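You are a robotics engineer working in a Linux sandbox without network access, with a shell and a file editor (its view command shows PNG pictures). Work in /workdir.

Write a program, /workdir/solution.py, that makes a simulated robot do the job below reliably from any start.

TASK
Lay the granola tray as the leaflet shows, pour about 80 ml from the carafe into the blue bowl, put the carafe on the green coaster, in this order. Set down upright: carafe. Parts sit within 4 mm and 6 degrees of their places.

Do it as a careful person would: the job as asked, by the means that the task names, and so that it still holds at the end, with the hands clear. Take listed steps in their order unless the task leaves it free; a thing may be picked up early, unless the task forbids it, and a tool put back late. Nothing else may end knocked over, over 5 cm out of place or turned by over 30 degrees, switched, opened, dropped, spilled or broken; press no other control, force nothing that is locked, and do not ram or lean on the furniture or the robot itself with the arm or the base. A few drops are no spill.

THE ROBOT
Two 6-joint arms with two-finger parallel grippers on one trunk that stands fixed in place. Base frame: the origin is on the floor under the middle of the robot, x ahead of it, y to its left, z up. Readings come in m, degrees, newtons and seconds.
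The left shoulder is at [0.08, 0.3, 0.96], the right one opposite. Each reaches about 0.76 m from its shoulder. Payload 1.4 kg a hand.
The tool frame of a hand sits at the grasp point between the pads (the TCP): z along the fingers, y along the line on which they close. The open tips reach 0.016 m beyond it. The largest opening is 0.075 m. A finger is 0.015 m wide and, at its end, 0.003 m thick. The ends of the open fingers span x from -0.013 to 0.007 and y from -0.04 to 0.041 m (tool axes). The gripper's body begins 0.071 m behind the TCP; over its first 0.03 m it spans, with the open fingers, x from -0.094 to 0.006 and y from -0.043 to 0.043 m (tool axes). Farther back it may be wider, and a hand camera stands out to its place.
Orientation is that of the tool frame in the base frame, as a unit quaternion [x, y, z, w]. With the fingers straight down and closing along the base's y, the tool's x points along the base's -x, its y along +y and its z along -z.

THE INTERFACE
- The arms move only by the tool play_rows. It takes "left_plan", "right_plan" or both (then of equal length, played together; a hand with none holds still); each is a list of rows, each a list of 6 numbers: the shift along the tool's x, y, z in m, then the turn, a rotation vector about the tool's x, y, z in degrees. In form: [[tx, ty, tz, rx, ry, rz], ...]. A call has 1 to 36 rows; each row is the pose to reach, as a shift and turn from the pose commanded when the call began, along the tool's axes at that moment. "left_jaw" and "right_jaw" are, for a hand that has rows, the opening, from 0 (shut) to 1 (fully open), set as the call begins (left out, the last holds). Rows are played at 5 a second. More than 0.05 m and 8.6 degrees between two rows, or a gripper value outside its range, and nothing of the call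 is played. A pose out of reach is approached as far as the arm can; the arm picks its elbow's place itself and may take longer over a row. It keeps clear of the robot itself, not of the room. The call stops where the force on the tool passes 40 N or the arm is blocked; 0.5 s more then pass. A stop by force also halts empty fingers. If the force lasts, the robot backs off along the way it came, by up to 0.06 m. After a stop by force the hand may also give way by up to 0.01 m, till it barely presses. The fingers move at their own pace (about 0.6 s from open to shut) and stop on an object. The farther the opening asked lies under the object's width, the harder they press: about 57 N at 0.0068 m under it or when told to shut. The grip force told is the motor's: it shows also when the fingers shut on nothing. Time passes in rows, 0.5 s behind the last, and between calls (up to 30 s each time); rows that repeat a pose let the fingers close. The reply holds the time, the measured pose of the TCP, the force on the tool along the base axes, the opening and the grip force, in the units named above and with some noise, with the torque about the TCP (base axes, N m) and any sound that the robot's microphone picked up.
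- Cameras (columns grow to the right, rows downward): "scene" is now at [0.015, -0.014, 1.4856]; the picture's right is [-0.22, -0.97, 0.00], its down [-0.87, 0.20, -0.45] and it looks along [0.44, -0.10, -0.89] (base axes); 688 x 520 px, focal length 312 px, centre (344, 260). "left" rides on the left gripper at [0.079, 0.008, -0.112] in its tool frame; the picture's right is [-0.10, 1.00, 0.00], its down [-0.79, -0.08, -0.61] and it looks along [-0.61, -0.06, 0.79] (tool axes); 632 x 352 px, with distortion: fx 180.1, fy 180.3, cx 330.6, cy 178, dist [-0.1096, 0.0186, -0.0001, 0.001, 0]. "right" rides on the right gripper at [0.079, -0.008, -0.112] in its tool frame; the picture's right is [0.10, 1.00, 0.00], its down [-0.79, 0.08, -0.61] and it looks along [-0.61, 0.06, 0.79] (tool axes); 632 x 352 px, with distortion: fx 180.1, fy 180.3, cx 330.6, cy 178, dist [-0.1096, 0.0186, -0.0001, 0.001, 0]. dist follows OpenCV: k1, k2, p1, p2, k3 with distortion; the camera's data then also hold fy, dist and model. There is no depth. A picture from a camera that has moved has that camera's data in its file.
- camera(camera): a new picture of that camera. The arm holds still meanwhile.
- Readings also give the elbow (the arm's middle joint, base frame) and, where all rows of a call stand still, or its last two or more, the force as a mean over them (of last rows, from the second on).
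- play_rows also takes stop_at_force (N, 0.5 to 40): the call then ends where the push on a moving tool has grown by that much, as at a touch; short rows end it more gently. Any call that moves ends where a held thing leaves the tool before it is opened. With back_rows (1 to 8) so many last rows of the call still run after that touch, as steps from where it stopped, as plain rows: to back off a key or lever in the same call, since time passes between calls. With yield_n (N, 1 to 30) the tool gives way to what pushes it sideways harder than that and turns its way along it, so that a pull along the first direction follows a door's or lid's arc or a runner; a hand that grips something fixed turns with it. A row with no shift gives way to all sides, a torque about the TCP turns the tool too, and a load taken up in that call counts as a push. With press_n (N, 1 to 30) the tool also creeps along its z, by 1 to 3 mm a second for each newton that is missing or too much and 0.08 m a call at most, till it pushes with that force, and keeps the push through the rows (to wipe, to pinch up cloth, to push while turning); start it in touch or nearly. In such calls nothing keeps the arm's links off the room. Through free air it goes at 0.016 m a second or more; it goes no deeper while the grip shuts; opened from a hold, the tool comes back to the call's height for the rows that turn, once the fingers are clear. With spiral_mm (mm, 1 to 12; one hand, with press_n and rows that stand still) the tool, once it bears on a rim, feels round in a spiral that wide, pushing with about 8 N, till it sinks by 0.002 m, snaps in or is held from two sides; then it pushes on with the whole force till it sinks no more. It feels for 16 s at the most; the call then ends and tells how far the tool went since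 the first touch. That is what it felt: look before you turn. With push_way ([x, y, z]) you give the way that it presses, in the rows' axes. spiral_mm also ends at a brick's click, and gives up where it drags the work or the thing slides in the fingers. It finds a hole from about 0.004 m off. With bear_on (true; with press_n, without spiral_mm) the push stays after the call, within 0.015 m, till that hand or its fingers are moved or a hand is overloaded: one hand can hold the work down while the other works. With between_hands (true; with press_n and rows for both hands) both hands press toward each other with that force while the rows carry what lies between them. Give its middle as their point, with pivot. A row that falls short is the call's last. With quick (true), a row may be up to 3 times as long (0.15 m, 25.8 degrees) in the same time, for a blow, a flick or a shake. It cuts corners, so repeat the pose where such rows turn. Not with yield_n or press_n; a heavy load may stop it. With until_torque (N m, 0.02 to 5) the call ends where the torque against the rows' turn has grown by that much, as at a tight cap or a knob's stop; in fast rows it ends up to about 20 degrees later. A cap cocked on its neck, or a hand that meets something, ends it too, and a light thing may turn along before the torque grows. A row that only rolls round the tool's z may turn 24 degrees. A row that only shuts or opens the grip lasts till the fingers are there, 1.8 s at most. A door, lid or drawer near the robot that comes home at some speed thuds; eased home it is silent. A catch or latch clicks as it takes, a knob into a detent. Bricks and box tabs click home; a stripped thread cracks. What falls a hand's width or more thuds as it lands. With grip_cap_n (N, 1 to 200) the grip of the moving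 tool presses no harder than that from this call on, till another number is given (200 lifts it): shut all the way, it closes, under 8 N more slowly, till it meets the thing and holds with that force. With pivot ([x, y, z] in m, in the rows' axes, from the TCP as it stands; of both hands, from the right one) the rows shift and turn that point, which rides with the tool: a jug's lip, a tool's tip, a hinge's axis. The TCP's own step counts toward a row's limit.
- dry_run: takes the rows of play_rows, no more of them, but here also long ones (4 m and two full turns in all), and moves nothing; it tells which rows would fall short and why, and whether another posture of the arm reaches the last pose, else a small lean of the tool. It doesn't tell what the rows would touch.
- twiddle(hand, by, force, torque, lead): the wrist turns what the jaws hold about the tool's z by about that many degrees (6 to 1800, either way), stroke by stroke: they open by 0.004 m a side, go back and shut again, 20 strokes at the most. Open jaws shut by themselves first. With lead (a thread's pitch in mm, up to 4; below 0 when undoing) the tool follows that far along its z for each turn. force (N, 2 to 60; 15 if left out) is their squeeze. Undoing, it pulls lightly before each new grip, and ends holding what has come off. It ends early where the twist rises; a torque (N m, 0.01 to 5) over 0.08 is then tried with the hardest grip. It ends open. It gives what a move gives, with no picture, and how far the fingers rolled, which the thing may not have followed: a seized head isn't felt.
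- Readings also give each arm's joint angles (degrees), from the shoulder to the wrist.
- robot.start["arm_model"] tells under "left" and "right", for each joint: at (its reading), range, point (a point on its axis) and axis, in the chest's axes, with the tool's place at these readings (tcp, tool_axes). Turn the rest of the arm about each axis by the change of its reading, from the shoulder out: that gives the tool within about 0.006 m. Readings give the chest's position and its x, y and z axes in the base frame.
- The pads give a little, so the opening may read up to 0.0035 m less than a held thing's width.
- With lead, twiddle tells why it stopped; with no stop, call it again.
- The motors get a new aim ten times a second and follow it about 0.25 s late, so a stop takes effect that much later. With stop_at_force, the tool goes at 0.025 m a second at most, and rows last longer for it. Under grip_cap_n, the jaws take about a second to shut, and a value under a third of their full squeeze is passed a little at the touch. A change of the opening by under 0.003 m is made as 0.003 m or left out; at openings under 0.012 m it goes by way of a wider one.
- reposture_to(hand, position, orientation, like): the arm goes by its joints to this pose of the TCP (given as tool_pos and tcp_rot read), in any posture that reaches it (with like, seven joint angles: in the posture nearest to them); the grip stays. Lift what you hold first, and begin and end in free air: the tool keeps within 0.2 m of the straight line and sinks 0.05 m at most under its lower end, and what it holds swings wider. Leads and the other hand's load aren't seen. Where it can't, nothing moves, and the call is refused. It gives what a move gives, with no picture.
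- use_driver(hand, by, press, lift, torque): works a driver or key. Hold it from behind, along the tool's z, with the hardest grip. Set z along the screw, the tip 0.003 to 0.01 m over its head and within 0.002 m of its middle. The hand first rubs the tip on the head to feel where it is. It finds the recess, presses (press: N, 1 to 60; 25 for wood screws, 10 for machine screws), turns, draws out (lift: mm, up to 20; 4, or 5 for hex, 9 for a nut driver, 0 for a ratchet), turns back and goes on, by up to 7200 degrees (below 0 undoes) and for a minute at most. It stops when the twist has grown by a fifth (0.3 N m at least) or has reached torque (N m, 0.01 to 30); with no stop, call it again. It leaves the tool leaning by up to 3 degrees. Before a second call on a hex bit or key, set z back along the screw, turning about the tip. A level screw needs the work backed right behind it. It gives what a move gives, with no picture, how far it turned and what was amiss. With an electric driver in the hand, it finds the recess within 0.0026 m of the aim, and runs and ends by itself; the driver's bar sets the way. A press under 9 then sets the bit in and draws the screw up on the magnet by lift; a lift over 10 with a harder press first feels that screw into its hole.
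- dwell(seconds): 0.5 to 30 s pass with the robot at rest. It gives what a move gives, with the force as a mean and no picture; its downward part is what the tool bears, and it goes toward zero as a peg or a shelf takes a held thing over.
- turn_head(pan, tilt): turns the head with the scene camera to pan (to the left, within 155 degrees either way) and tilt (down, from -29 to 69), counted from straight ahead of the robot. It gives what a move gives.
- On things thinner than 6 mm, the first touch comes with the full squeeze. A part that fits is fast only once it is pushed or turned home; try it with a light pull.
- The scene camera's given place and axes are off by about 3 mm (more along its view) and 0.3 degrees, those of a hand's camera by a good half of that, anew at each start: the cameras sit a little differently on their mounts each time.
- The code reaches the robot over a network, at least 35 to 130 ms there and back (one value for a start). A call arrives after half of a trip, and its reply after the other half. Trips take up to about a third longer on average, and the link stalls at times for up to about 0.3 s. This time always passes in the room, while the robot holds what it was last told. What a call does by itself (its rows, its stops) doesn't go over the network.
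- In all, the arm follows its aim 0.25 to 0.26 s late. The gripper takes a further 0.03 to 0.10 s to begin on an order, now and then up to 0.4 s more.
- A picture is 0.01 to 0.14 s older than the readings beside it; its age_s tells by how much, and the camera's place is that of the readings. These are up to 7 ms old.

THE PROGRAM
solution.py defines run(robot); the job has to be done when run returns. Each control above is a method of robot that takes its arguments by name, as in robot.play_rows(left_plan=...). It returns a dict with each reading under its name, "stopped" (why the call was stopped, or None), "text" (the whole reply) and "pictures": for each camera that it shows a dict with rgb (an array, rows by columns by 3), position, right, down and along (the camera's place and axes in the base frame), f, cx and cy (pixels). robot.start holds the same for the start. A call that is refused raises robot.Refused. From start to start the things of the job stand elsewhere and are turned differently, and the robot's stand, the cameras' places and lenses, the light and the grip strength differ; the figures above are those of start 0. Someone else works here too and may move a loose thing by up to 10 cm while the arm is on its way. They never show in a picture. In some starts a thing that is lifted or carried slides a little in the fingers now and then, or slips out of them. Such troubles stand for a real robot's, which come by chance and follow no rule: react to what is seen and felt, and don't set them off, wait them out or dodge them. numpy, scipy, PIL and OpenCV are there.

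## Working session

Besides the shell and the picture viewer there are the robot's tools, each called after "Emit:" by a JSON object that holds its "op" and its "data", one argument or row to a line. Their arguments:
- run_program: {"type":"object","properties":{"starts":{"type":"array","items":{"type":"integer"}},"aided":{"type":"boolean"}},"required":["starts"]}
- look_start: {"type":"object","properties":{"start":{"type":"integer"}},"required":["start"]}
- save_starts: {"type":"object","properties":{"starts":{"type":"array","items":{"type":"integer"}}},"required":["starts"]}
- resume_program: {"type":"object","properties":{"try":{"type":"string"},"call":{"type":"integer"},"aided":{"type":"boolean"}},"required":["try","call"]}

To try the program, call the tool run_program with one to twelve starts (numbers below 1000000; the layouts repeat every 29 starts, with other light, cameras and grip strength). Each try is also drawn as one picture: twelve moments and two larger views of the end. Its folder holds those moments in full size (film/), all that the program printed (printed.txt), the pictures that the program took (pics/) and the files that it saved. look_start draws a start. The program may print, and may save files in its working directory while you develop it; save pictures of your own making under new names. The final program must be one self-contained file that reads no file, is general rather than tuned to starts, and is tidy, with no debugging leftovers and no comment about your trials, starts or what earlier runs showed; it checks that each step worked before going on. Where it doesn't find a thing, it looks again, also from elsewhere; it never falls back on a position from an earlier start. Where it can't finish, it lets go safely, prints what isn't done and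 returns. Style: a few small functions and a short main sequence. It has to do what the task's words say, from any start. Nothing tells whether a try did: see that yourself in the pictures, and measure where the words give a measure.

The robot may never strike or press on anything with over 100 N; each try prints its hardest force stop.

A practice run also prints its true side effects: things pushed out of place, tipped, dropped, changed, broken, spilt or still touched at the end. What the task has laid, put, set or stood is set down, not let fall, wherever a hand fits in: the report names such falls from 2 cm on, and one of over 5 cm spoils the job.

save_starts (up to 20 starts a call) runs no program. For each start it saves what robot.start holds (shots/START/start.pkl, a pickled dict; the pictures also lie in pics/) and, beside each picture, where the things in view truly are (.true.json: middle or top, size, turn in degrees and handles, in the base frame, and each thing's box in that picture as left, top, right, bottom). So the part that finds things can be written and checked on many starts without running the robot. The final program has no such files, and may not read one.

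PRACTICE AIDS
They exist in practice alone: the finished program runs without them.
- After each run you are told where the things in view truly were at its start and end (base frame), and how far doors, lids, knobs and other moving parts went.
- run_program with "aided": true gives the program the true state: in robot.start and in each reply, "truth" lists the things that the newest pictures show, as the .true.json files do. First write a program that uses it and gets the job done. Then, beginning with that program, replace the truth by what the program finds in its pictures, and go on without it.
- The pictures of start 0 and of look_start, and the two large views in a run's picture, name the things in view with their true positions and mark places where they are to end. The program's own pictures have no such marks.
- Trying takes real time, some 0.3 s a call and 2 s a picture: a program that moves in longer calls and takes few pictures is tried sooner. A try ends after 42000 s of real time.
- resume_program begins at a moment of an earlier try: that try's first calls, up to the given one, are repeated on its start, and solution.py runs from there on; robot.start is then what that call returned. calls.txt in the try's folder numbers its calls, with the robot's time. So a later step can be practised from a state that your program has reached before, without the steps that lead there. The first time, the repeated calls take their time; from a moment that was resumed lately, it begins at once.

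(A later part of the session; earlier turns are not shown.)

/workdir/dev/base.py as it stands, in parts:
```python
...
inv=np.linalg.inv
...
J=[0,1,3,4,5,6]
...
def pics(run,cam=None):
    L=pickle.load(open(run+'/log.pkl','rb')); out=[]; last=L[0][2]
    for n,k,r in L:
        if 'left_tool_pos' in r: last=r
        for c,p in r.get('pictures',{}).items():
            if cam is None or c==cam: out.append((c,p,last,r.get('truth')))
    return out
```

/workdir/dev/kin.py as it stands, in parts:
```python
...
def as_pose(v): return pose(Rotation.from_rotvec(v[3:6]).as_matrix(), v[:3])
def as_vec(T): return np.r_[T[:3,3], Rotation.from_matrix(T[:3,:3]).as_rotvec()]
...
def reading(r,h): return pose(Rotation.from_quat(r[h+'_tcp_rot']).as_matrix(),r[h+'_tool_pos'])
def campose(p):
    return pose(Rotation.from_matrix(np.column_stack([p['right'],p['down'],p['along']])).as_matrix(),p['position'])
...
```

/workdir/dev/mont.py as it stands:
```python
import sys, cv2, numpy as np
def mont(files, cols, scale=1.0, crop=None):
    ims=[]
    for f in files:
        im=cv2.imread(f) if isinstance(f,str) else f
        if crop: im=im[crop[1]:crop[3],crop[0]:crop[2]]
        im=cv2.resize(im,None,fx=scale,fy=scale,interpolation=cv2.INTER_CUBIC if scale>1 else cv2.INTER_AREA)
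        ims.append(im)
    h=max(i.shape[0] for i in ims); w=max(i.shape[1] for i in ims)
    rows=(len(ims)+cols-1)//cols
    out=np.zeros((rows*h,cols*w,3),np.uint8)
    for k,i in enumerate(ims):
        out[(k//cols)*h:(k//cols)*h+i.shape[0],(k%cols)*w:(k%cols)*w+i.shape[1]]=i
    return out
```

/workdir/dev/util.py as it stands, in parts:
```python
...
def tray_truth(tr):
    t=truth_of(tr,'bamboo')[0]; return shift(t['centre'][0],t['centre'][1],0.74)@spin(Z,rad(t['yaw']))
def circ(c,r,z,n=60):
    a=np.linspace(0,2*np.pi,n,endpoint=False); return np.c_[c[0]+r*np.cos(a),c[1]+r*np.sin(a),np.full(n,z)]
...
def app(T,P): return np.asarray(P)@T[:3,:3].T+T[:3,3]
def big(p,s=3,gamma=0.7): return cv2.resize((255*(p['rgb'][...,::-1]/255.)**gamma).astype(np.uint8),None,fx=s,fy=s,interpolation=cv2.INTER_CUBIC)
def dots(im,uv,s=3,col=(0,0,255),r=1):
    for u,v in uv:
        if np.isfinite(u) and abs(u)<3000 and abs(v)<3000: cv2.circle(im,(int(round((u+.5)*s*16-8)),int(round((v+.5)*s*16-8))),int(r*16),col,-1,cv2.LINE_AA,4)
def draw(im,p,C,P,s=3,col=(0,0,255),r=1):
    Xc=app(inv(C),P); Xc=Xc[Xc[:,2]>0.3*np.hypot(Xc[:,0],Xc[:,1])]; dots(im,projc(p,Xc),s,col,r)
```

View /workdir/dev/a.png

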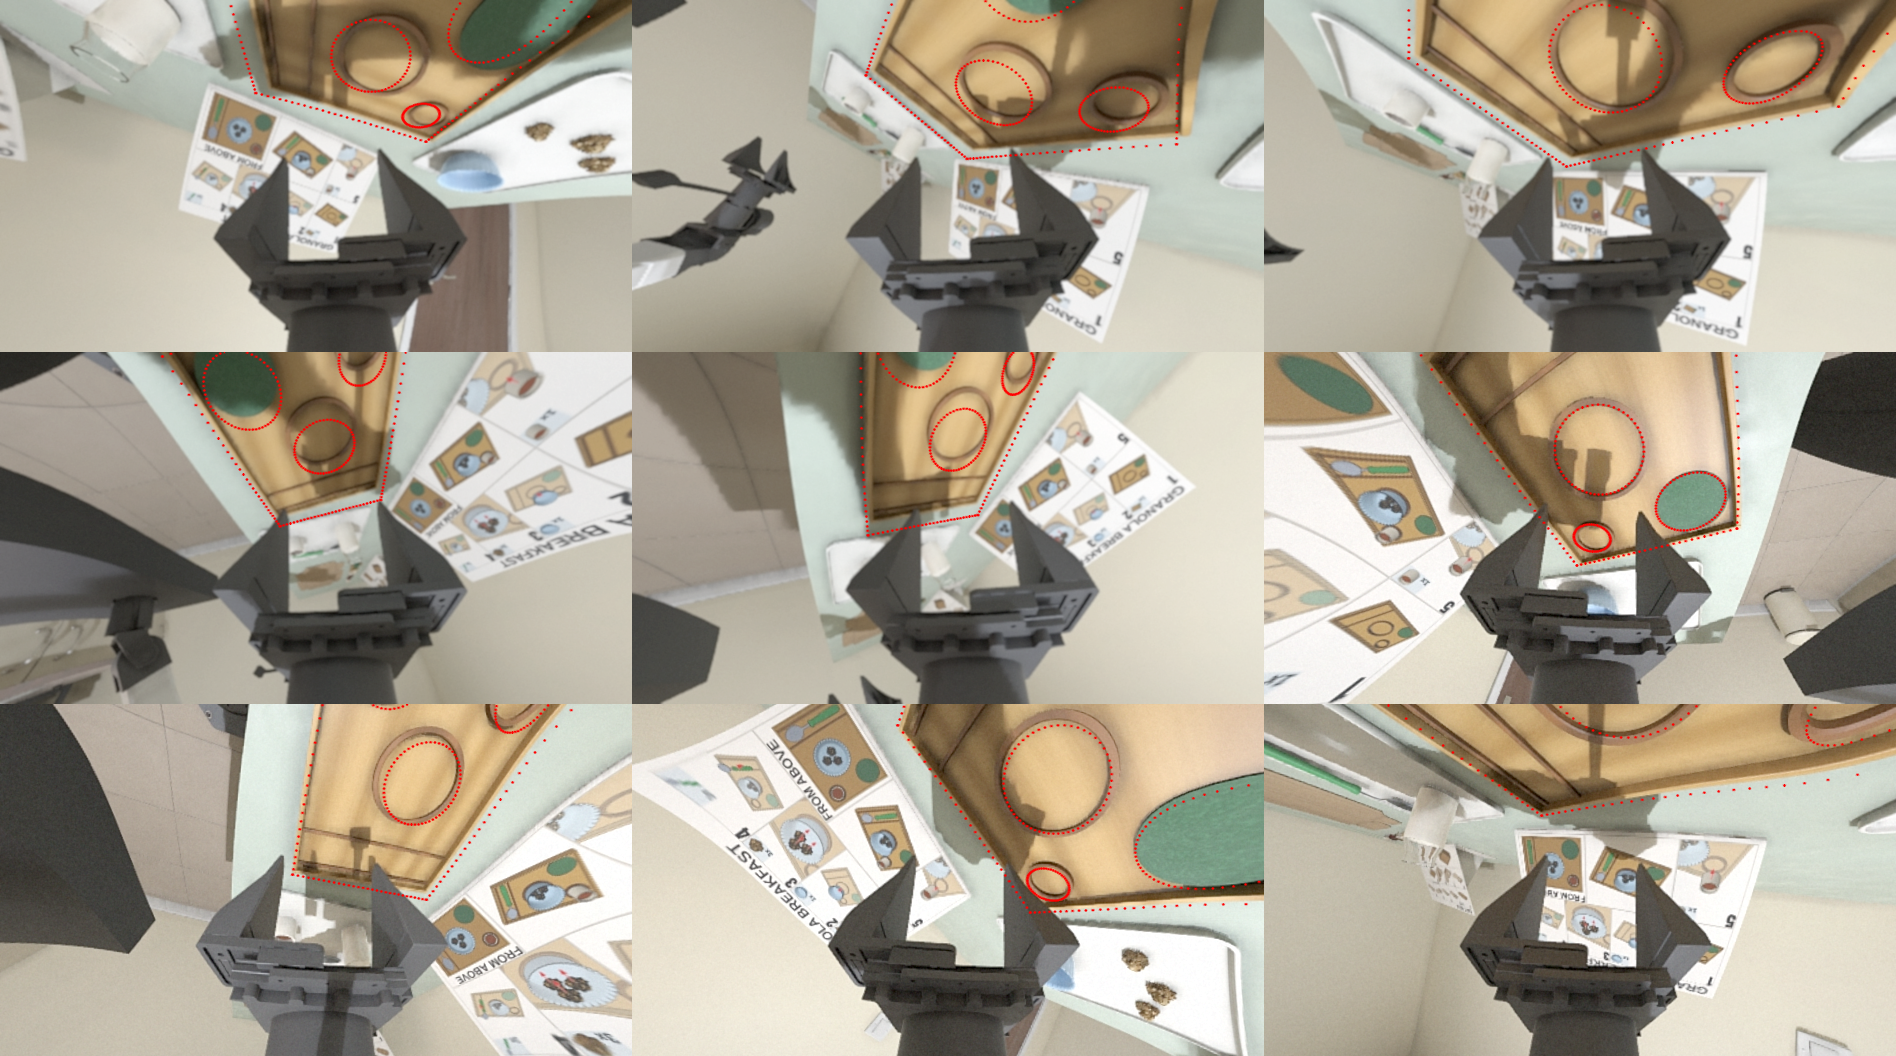

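```bash
cd /workdir; python3 -c "import matplotlib; print(matplotlib.__version__)"; python3 -c "import torch" ; python3 -c "import sklearn"; python3 - <<'E'
from sys import path; path.insert(0,'/workdir/dev')
from util import *
import json
def feats(rgb):
    l=np.log(cv2.GaussianBlur(rgb.astype(np.float32),(0,0),0.7)+6); return l[...,0]-l[...,1], l[...,1]-l[...,2]
ims=[]
for i,c in [(0,'scene'),(3,'scene'),(19,'scene'),(1,'left'),(3,'left'),(9,'right'),(18,'right'),(22,'left')]:
    s=pickle.load(open(f'/workdir/shots/{i}/start.pkl','rb')); p=s['pictures'][c]; rgb=p['rgb']
    if c=='scene': rgb=rgb[60:360,40:640]
    else: rgb=rgb[20:320,16:616]
    a,b=feats(rgb)
    ims+= [rgb[...,::-1].copy(), cv2.applyColorMap(np.clip(128+a*300,0,255).astype(np.uint8),cv2.COLORMAP_TURBO),cv2.applyColorMap(np.clip(80+b*200,0,255).astype(np.uint8),cv2.COLORMAP_TURBO)]
cv2.imwrite('/workdir/dev/a.png',mont(ims,3,0.8))
E
```

```text
Traceback (most recent call last):
  File "<string>", line 1, in <module>
    import matplotlib; print(matplotlib.__version__)
    ^^^^^^^^^^^^^^^^^
ModuleNotFoundError: No module named 'matplotlib'
Traceback (most recent call last):
  File "<string>", line 1, in <module>
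    import torch
ModuleNotFoundError: No module named 'torch'
Traceback (most recent call last):
  File "<string>", line 1, in <module>
    import sklearn
ModuleNotFoundError: No module named 'sklearn'
```

View /workdir/dev/a.png

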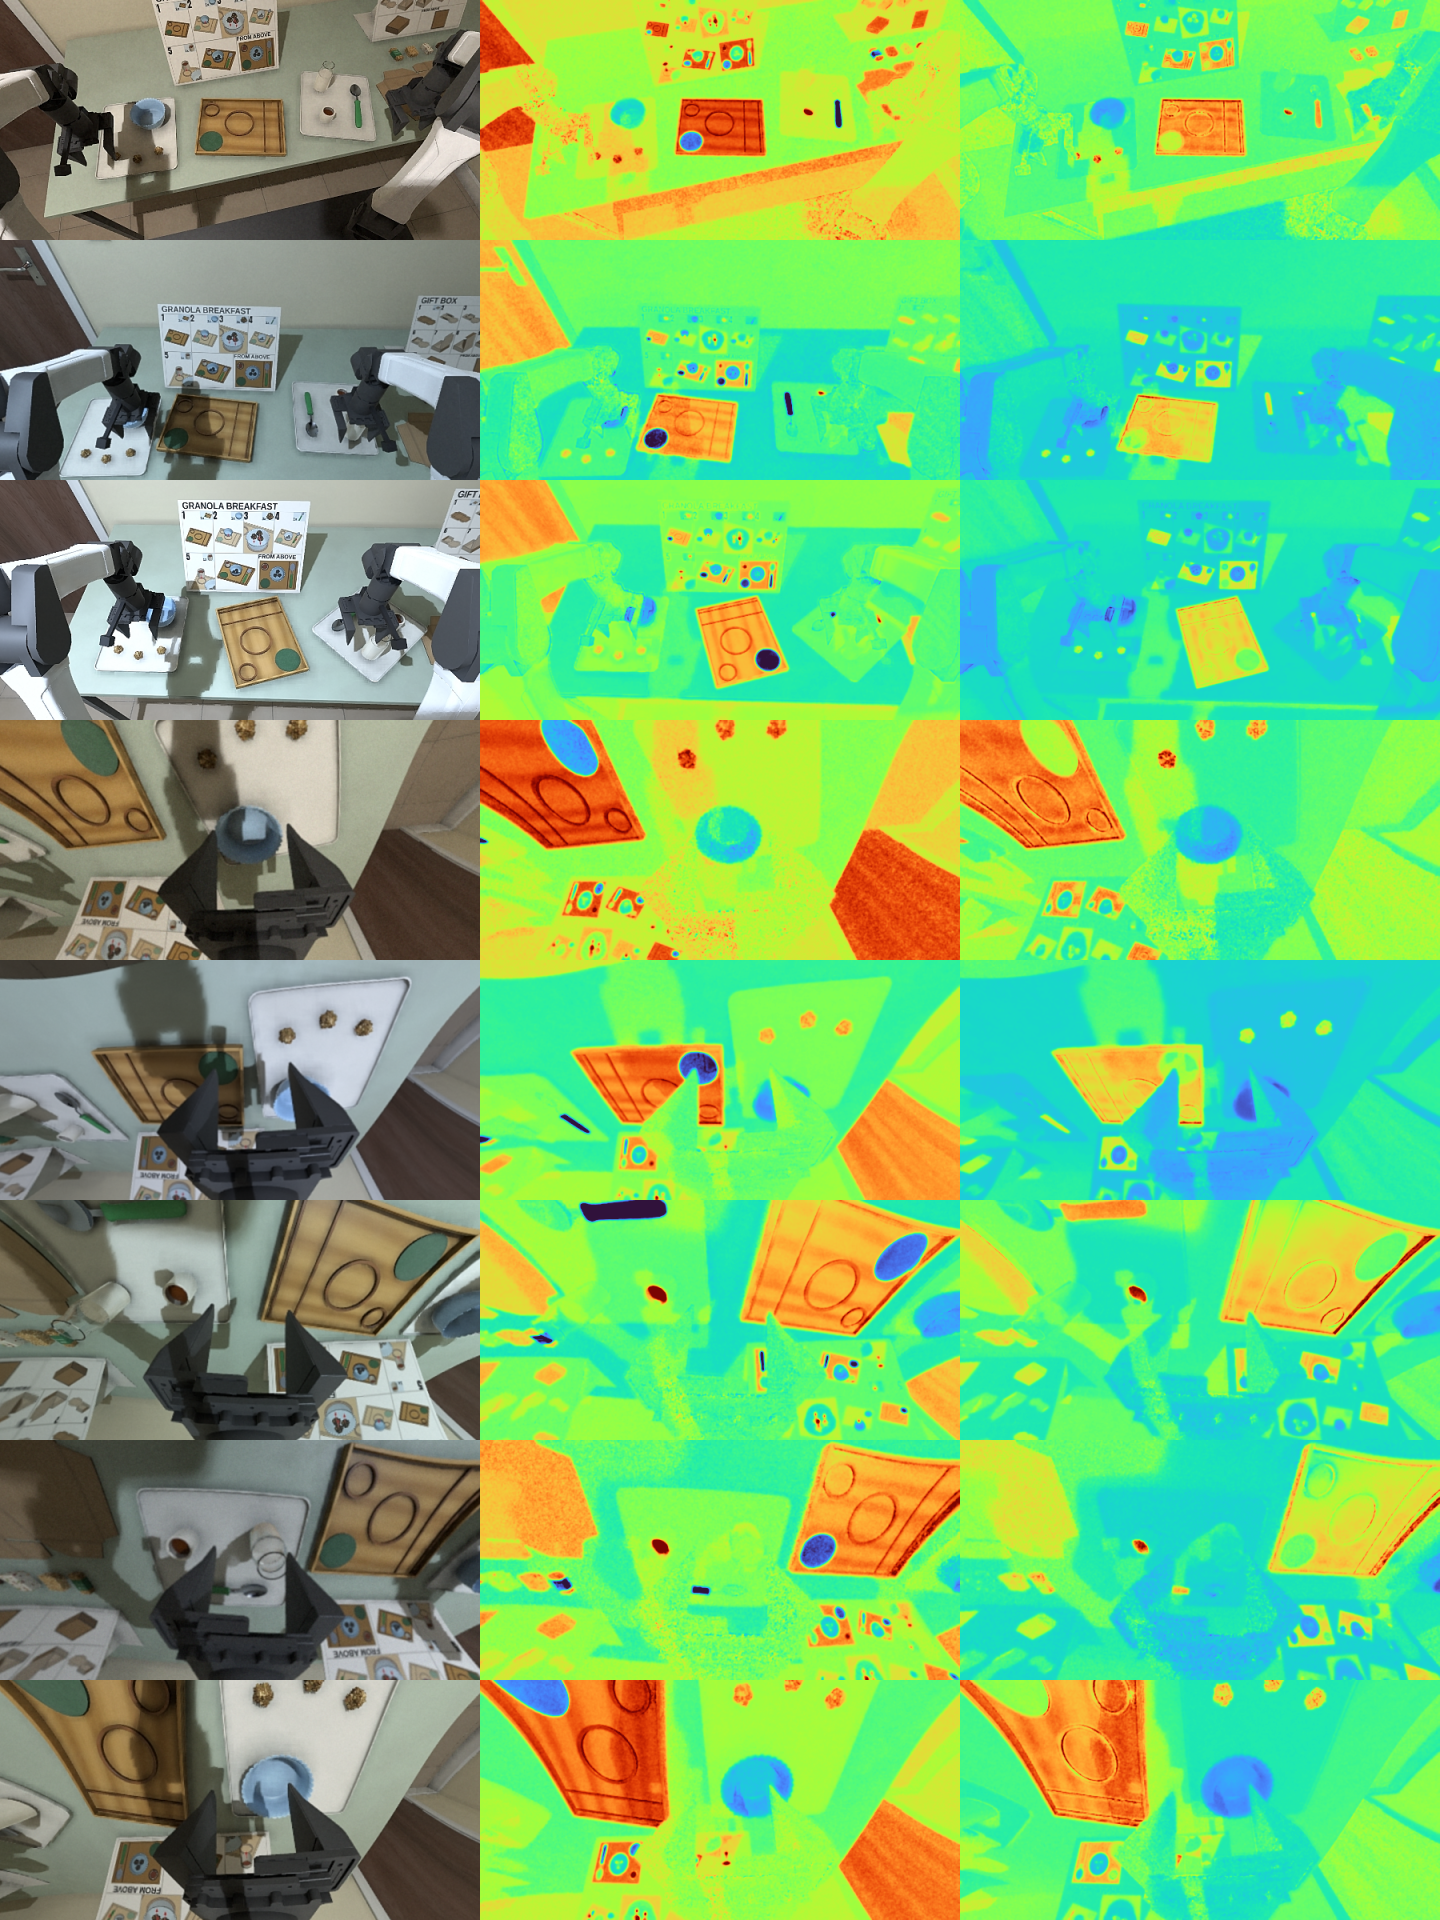

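```bash
cd /workdir; cat > dev/see.py <<'E'
from kin import *
from scipy.ndimage import gaussian_filter1d, uniform_filter1d
def carry(T,P): return P@T[:3,:3].T+T[:3,3]
def ring(r,z,c=(0,0),n=72):
    a=np.linspace(0,2*np.pi,n,endpoint=False); return np.c_[c[0]+r*np.cos(a),c[1]+r*np.sin(a),np.full(n,z)]
def frame(hx,hy,z,n=24):
    c=np.array([(-hx,-hy,z),(hx,-hy,z),(hx,hy,z),(-hx,hy,z)]); return np.linspace(c,np.roll(c,-1,0),n,endpoint=False).reshape(-1,3)
class View:
    def __init__(s,pic,at=None):
        s.pic=pic; s.at=campose(pic) if at is None else at
        s.rgb=pic['rgb'].astype(np.float32)
        l=np.log(cv2.GaussianBlur(s.rgb,(0,0),0.7)+6)
        s.tone=np.dstack([l.mean(2),l[...,0]-l[...,1],l[...,1]-l[...,2]])
        s.K=np.array([[pic['f'],0,pic['cx']],[0,pic.get('fy',pic['f']),pic['cy']],[0,0,1]]); s.dist=np.array(pic.get('dist',np.zeros(5)),float)
        s.free=np.ones(s.rgb.shape[:2],np.float32)
    def local(s,P): return (P-s.at[:3,3])@s.at[:3,:3]
    def pixels(s,P):
        Q=s.local(P); x,y=np.moveaxis(Q[...,:2]/np.maximum(Q[...,2:],1e-3),-1,0)
        k1,k2,p1,p2,k3=s.dist; r=x*x+y*y; g=1+r*(k1+r*(k2+r*k3))
        d=np.stack([x*g+2*p1*x*y+p2*(r+2*x*x),y*g+p1*(r+2*y*y)+2*p2*x*y],-1)
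        return d*np.diag(s.K)[:2]+s.K[:2,2]
    def sample(s,img,uv):
        uv=np.clip(uv,-99,9999).astype(np.float32)
        return cv2.remap(img,uv[...,0],uv[...,1],cv2.INTER_LINEAR,borderValue=0)
    def outline(s,P,gap=3.0):
        """Points on the silhouette of the convex body P, with outward normals in the picture."""
        Q=s.local(P); front=Q[:,2]>0.25*np.hypot(Q[:,0],Q[:,1]); P,Q=P[front],Q[front]
        if len(P)<3: return np.zeros((0,3)),np.zeros((0,2))
        H=P[cv2.convexHull((Q[:,:2]/Q[:,2:]*1000).astype(np.float32),returnPoints=False)[:,0]]
        H=np.vstack([H,H[:1]]); H=np.vstack([np.linspace(H[:-1],H[1:],8,endpoint=False,axis=1).reshape(-1,3),H[:1]])
        way=np.r_[0,np.cumsum(np.minimum(norm(np.diff(s.pixels(H),axis=0),axis=1),100))]
        at=np.arange(0,way[-1],min(gap,way[-1]/24))
        pick=lambda t: np.stack([np.interp(t,way,c,period=way[-1]) for c in H.T],-1)
        t=s.pixels(pick(at+1.5))-s.pixels(pick(at-1.5)); t/=norm(t,axis=1)[:,None]+1e-9
        return pick(at),np.c_[t[:,1],-t[:,0]]
    def edges(s,uv,n,step,reach):
        """Along each normal, the place where the tone changes by step from outside to inside."""
        t=np.arange(-reach-4,reach+4.01,0.5); line=uv[:,None]+t[:,None]*n[:,None]
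        side=np.c_[-n[:,1],n[:,0]][:,None]
        get=lambda img: sum(s.sample(img,line+k*side) for k in (-1,0,1))/3
        tone=uniform_filter1d(get(s.tone),3,axis=1)
        ok=uniform_filter1d(s.sample(s.free,line),13,axis=1)[:,8:-8]>0.99
        step=np.array(step)
        jump=((tone[:,4:-12]-tone[:,12:-4])@step/(step@step))*ok
        k=np.argmax(np.minimum(jump,1.3)*(1-0.4*(t[8:-8]/(reach+2))**2),1); i=np.arange(len(k))
        rgb=get(s.rgb); way=rgb[i,k+12]-rgb[i,k+4]
        slope=np.einsum('ntc,nc->nt',gaussian_filter1d(rgb,1.0,axis=1,order=1),way)
        near=k[:,None]+8+np.arange(-3,4); g=np.take_along_axis(slope,near,1); g=np.maximum(g-0.6*g.max(1,keepdims=True),0)+1e-9
        return (g*t[near]).sum(1)/g.sum(1),np.clip(jump[i,k]*2.5-0.75,0,1)
def fit(view,shapes,pivot,sigma,reaches=(24,12,6,3,3),dbg=None):
    """Small motion about pivot that lays the shapes (world points, step) on their edges."""
    x=np.zeros(6); back=inv(pivot); motion=lambda x: pivot@as_pose(x)@back
    prior=np.diag(1/np.asarray(sigma)**2) if np.ndim(sigma)==1 else inv(sigma)
    for reach in reaches:
        M=motion(x); P,N,E,W=[],[],[],[]
        for body,step in shapes:
            p,n=view.outline(carry(M,body))
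            if len(p)==0: continue
            uv=view.pixels(p); seen=view.sample(view.free,uv[None])[0]>0.99
            if not seen.any(): continue
            p,n,uv=p[seen],n[seen],uv[seen]
            d,w=view.edges(uv,n,step,reach)
            P.append(carry(inv(M),p));N.append(n);E.append(uv+d[:,None]*n);W.append(w)
        if not P: return np.eye(4),0,prior,0
        P,N,E,W=map(np.concatenate,(P,N,E,W))
        miss=lambda x: ((view.pixels(carry(motion(x),P))-E)*N).sum(1)
        for scale in np.geomspace(reach/2,max(reach/8,0.6),4):
            r=miss(x); J=np.stack([(miss(x+d)-r)/1e-5 for d in np.eye(6)*1e-5],1)
            w=W/(1+(r/scale)**2)**2/max(scale,1)**2*0.5
            info=J.T@(w[:,None]*J); x=x-np.linalg.solve(info+prior,J.T@(w*r)+prior@x)
    good=W*(np.abs(miss(x))<1.2)
    if dbg is not None: dbg.update(E=E,W=W,r=miss(x),P=carry(motion(x),P),N=N)
    return motion(x),good.sum(),info,len(W)
E
cat > dev/cal1.py <<'E'
from util import *
from see import *
import time
def shapes(T,hx=.15,hy=.115,h=.02,cr=.04,cz=.012):
    return [(carry(T,np.vstack([frame(hx,hy,0),frame(hx,hy,h)])),(0,.4,.4)),(carry(T,ring(cr,cz,(-.1,-.065))),(0,-.6,-.2))]
if __name__=='__main__':
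  P=[x for x in pics(sys.argv[1])][3:]
  T=tray_truth(P[0][3]); ims=[]; out=[]
  for i,(c,p,r,t) in enumerate(P):
    v=View(p); H=reading(r,c) if c!='scene' else v.at; d={}; t0=time.time()
    M,n,info,tot=fit(v,shapes(T),H,[.01]*3+[.07]*3,dbg=d)
    x=as_vec(inv(H)@inv(M)@H); ok=(d['W']>.5)&(np.abs(d['r'])<1.2)
    print(i,c,x[:3]*1e3,deg(x[3:]),int(n),tot,'rms %.2f'%d['r'][ok].std(),'sd',np.sqrt(np.diag(inv(info+1e-6*np.eye(6))))[[2,4]]*[1e3,57],'%.2f'%(time.time()-t0))
    out.append((c,v.at,inv(M)@v.at,H,info,n,r))
    if i%9==0:
        im=big(p,1.5); dots(im,d['E'][ok],1.5,(255,0,0),1); dots(im,d['E'][~ok&(d['W']>.5)],1.5,(0,0,255),1)
        draw(im,p,inv(M)@v.at,app(T,np.vstack([circ((-.006,.012),.05,.016),circ((-.108,.068),.028,.016)])),1.5,(255,255,255),.7); ims.append(im[:400])
  cv2.imwrite('/workdir/dev/a.png',mont(ims,2,1)); pickle.dump(out,open(sys.argv[1]+'/fits.pkl','wb'))
E
cd dev; python3 cal1.py ../runs/006_start4
```

```text
0 scene [ -0.54   4.55 -13.84] [ 0.23  0.29 -0.08] 110 130 rms 0.23 sd [7.78 1.28] 0.02
1 left [ 11.71  -5.82 -13.96] [ 3.79 -3.38 -0.35] 173 242 rms 0.45 sd [0.93 0.29] 0.03
2 left [ -3.63 -11.29   1.79] [-2.53 -3.87  0.24] 218 308 rms 0.45 sd [1.08 0.28] 0.03
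3 left [-8.56  1.51 -3.81] [-3.74 -0.23  0.42] 198 287 rms 0.38 sd [0.44 0.29] 0.03
4 left [ -7.18   1.69 -13.67] [-4.27 -0.26 -1.01] 213 315 rms 0.38 sd [1.21 0.38] 0.03
5 left [14.04 -8.82 -8.77] [ 3.06 -4.63  1.93] 199 245 rms 0.37 sd [0.65 0.2 ] 0.03
6 left [  2.52 -12.67  -4.02] [ 0.2  -4.14  2.  ] 177 215 rms 0.42 sd [0.28 0.2 ] 0.03
7 scene [ -2.57   1.75 -10.46] [-0.    0.48 -0.07] 97 130 rms 0.29 sd [8.88 1.51] 0.02
8 left [-9.01 -2.99 -7.35] [-3.98 -1.78 -0.43] 182 235 rms 0.43 sd [0.61 0.41] 0.03
9 left [  6.08 -13.81 -11.13] [ 1.75 -4.22 -0.08] 209 268 rms 0.30 sd [0.38 0.14] 0.03
10 left [  1.07 -11.67 -11.1 ] [ 0.05 -4.57 -1.26] 187 243 rms 0.35 sd [1.18 0.33] 0.03
11 left [-9.52  0.11 -5.61] [-3.   -1.1   1.16] 165 272 rms 0.51 sd [0.65 0.33] 0.03
12 left [ 2.49 -5.3  -7.49] [ 1.12 -4.23  0.5 ] 165 201 rms 0.37 sd [0.33 0.29] 0.03
13 left [ 9.1  -4.71 -8.73] [ 3.26 -1.87  0.96] 205 291 rms 0.40 sd [0.35 0.29] 0.04
14 scene [ -1.46   4.13 -12.27] [ 0.19  0.37 -0.06] 100 130 rms 0.29 sd [8.76 1.43] 0.03
15 left [  7.57  -6.77 -11.42] [ 2.26 -3.88 -2.12] 177 212 rms 0.30 sd [1.44 0.22] 0.03
16 left [ 9.42 -6.13 -7.63] [ 3.48 -2.76  0.58] 200 294 rms 0.39 sd [0.74 0.28] 0.03
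17 left [ 10.27  -4.68 -14.73] [ 3.29 -1.92 -1.22] 166 243 rms 0.51 sd [0.89 0.33] 0.03
18 left [-7.12 -6.73 -6.67] [-3.25 -3.15 -0.36] 158 208 rms 0.36 sd [0.58 0.24] 0.03
19 left [-11.63  -8.03 -14.77] [-3.87 -2.25 -0.82] 181 239 rms 0.45 sd [0.73 0.32] 0.03
20 left [  9.22   1.66 -13.79] [ 4.85 -0.17  0.18] 181 254 rms 0.33 sd [0.42 0.4 ] 0.03
21 scene [ -1.93   4.39 -11.65] [ 0.19  0.41 -0.15] 93 130 rms 0.27 sd [10.55  1.72] 0.02
22 left [ -8.41   4.6  -13.04] [-4.33  0.66 -0.89] 198 273 rms 0.26 sd [0.37 0.34] 0.03
23 left [ -6.34 -13.63  -9.18] [-1.21 -3.51  1.04] 107 139 rms 0.31 sd [7.75 0.78] 0.03
24 left [ -6.3  -10.12 -13.89] [-1.48 -3.26 -1.47] 129 174 rms 0.31 sd [0.97 0.5 ] 0.03
25 left [-12.2   -1.87 -13.76] [-3.89 -1.44  0.15] 170 217 rms 0.39 sd [1.11 0.29] 0.03
26 right [-2.15 -1.26 -7.45] [-2.6  -2.27  2.56] 126 151 rms 0.33 sd [1.01 0.42] 0.02
27 right [-0.39  2.92 -1.53] [1.26 1.78 1.75] 148 192 rms 0.28 sd [1.59 0.97] 0.03
28 right [ 9.47  2.75 -5.36] [-0.78 -3.98  1.03] 113 159 rms 0.37 sd [1.5  0.48] 0.02
29 right [  5.5    1.25 -10.99] [2.01 0.42 2.17] 190 266 rms 0.31 sd [0.31 0.27] 0.03
30 right [-2.36  4.57 -9.42] [0.64 2.27 1.46] 156 259 rms 0.26 sd [0.32 0.19] 0.03
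31 right [ 2.88  1.99 -3.58] [-0.79 -1.65  1.64] 141 172 rms 0.15 sd [1.5  0.36] 0.03
32 scene [ -0.62   3.66 -12.77] [0.18 0.33 0.09] 105 130 rms 0.25 sd [8.44 1.48] 0.02
33 right [ 1.66  4.58 -8.32] [-0.59 -1.63  1.6 ] 157 192 rms 0.26 sd [0.46 0.37] 0.03
34 right [  4.58  -0.34 -10.86] [1.84 0.91 1.83] 174 251 rms 0.28 sd [0.53 0.25] 0.03
35 right [ 2.76  1.07 -3.39] [-1.24 -3.44  1.43] 131 180 rms 0.41 sd [2.6  0.38] 0.03
36 right [-1.08  5.17 -7.76] [-0.75 -1.55  1.77] 186 215 rms 0.27 sd [0.35 0.29] 0.03
37 right [ 1.54  3.69 -8.57] [1.91 1.06 1.46] 155 183 rms 0.25 sd [2.64 0.35] 0.03
38 right [ 4.16  2.32 -4.47] [-0.99 -1.72  0.99] 192 244 rms 0.27 sd [0.3  0.22] 0.04
39 scene [ -0.25   4.43 -13.01] [0.22 0.28 0.03] 90 130 rms 0.23 sd [9.35 2.11] 0.03
40 right [ 5.4   3.07 -3.98] [ 0.36 -2.97  1.13] 195 290 rms 0.38 sd [0.46 0.21] 0.04
41 right [-0.71 -0.39 -6.28] [ 0.63 -0.41  1.19] 172 265 rms 0.38 sd [0.63 0.28] 0.03
42 right [ 3.31  5.69 -4.06] [ 2.46 -0.71  1.44] 192 285 rms 0.31 sd [0.72 0.37] 0.03
43 right [ 3.08  0.55 -6.12] [-0.51 -1.05  1.25] 191 276 rms 0.35 sd [1.47 0.5 ] 0.03
44 right [ 3.73  2.57 -7.69] [-0.69 -3.1   1.93] 173 207 rms 0.33 sd [0.57 0.24] 0.03
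45 right [ 1.92  4.91 -7.81] [ 0.57 -2.05  1.78] 124 146 rms 0.20 sd [4.93 0.63] 0.03
46 scene [ -0.89   4.47 -14.08] [ 0.23  0.31 -0.07] 111 130 rms 0.25 sd [8.1  1.26] 0.02
47 right [-1.16 -1.85  3.12] [-0.58 -3.61  2.07] 144 188 rms 0.48 sd [4.68 0.72] 0.03
48 right [  5.17  -1.68 -11.75] [1.07 0.71 1.73] 139 207 rms 0.36 sd [1.41 0.53] 0.03
49 right [  0.57   3.66 -13.17] [2.91 1.03 1.26] 159 302 rms 0.40 sd [0.89 0.37] 0.04
50 right [ 1.3   5.86 -6.34] [ 0.92 -0.09  0.91] 184 247 rms 0.26 sd [0.64 0.3 ] 0.03
```

View /workdir/dev/a.png

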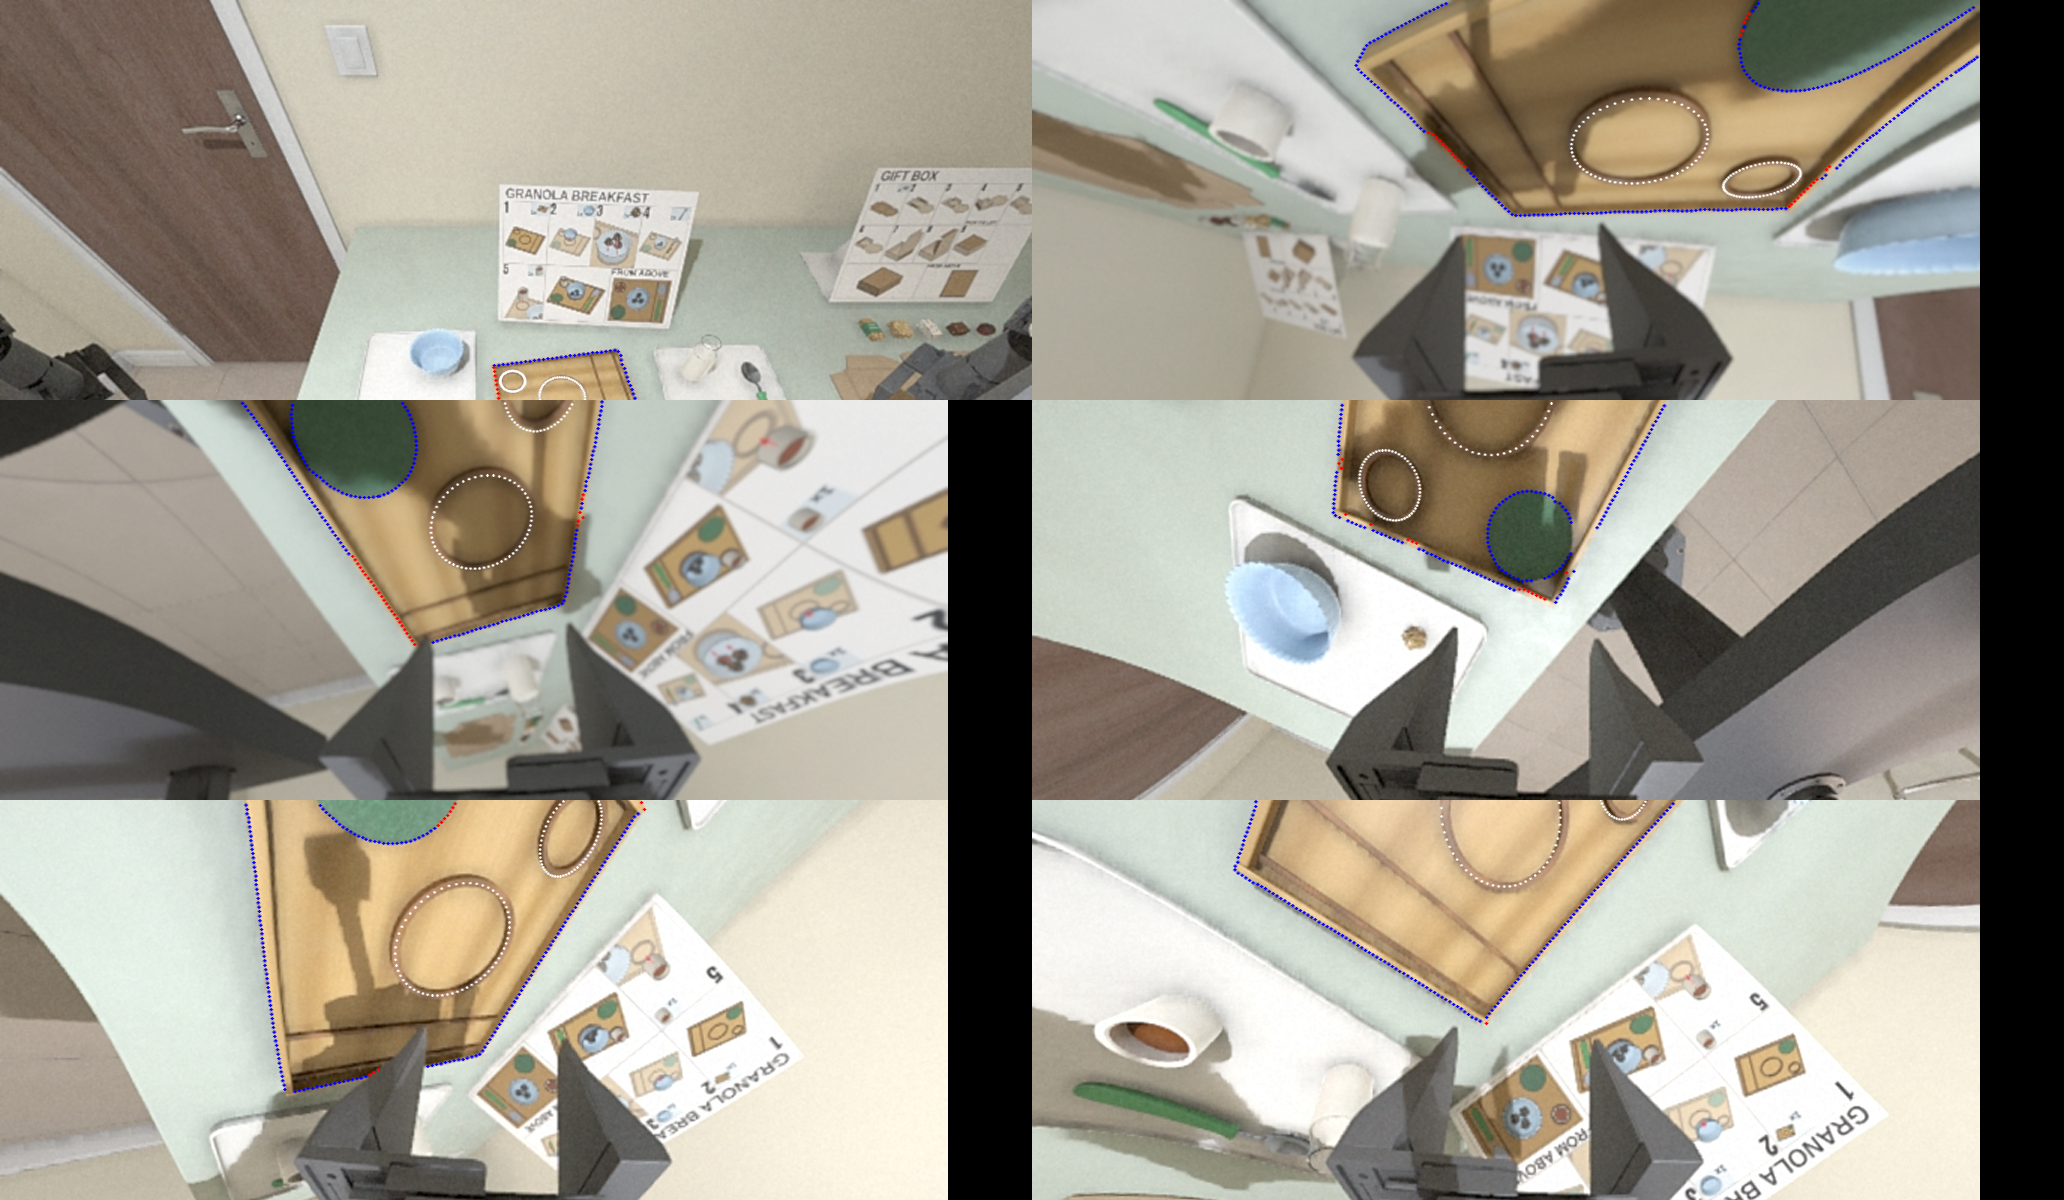

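```bash
cd /workdir/dev; python3 - <<'E'
from util import *
P=[x for x in pics('../runs/006_start4')][3:]
ims=[]
for i,(u,v) in [(9,(215,50)),(9,(450,130)),(36,(200,150)),(45,(140,40)),(0,(335,245)),(27,(215,110))]:
    c=P[i][1]['rgb'][v-20:v+20,u-30:u+30].astype(np.float32)
    f=c[...,2]-0.45*c[...,0]; g=c[...,1]-0.8*c[...,0]
    ims+=[cv2.resize(x.clip(0,255).astype(np.uint8),None,fx=7,fy=7,interpolation=cv2.INTER_NEAREST) for x in (c[...,::-1],np.dstack([f*2+50]*3),np.dstack([g*4+60]*3),np.dstack([c[...,2]]*3))]
cv2.imwrite('a.png',mont(ims,4,1))
E
```

```text
(no output)
```

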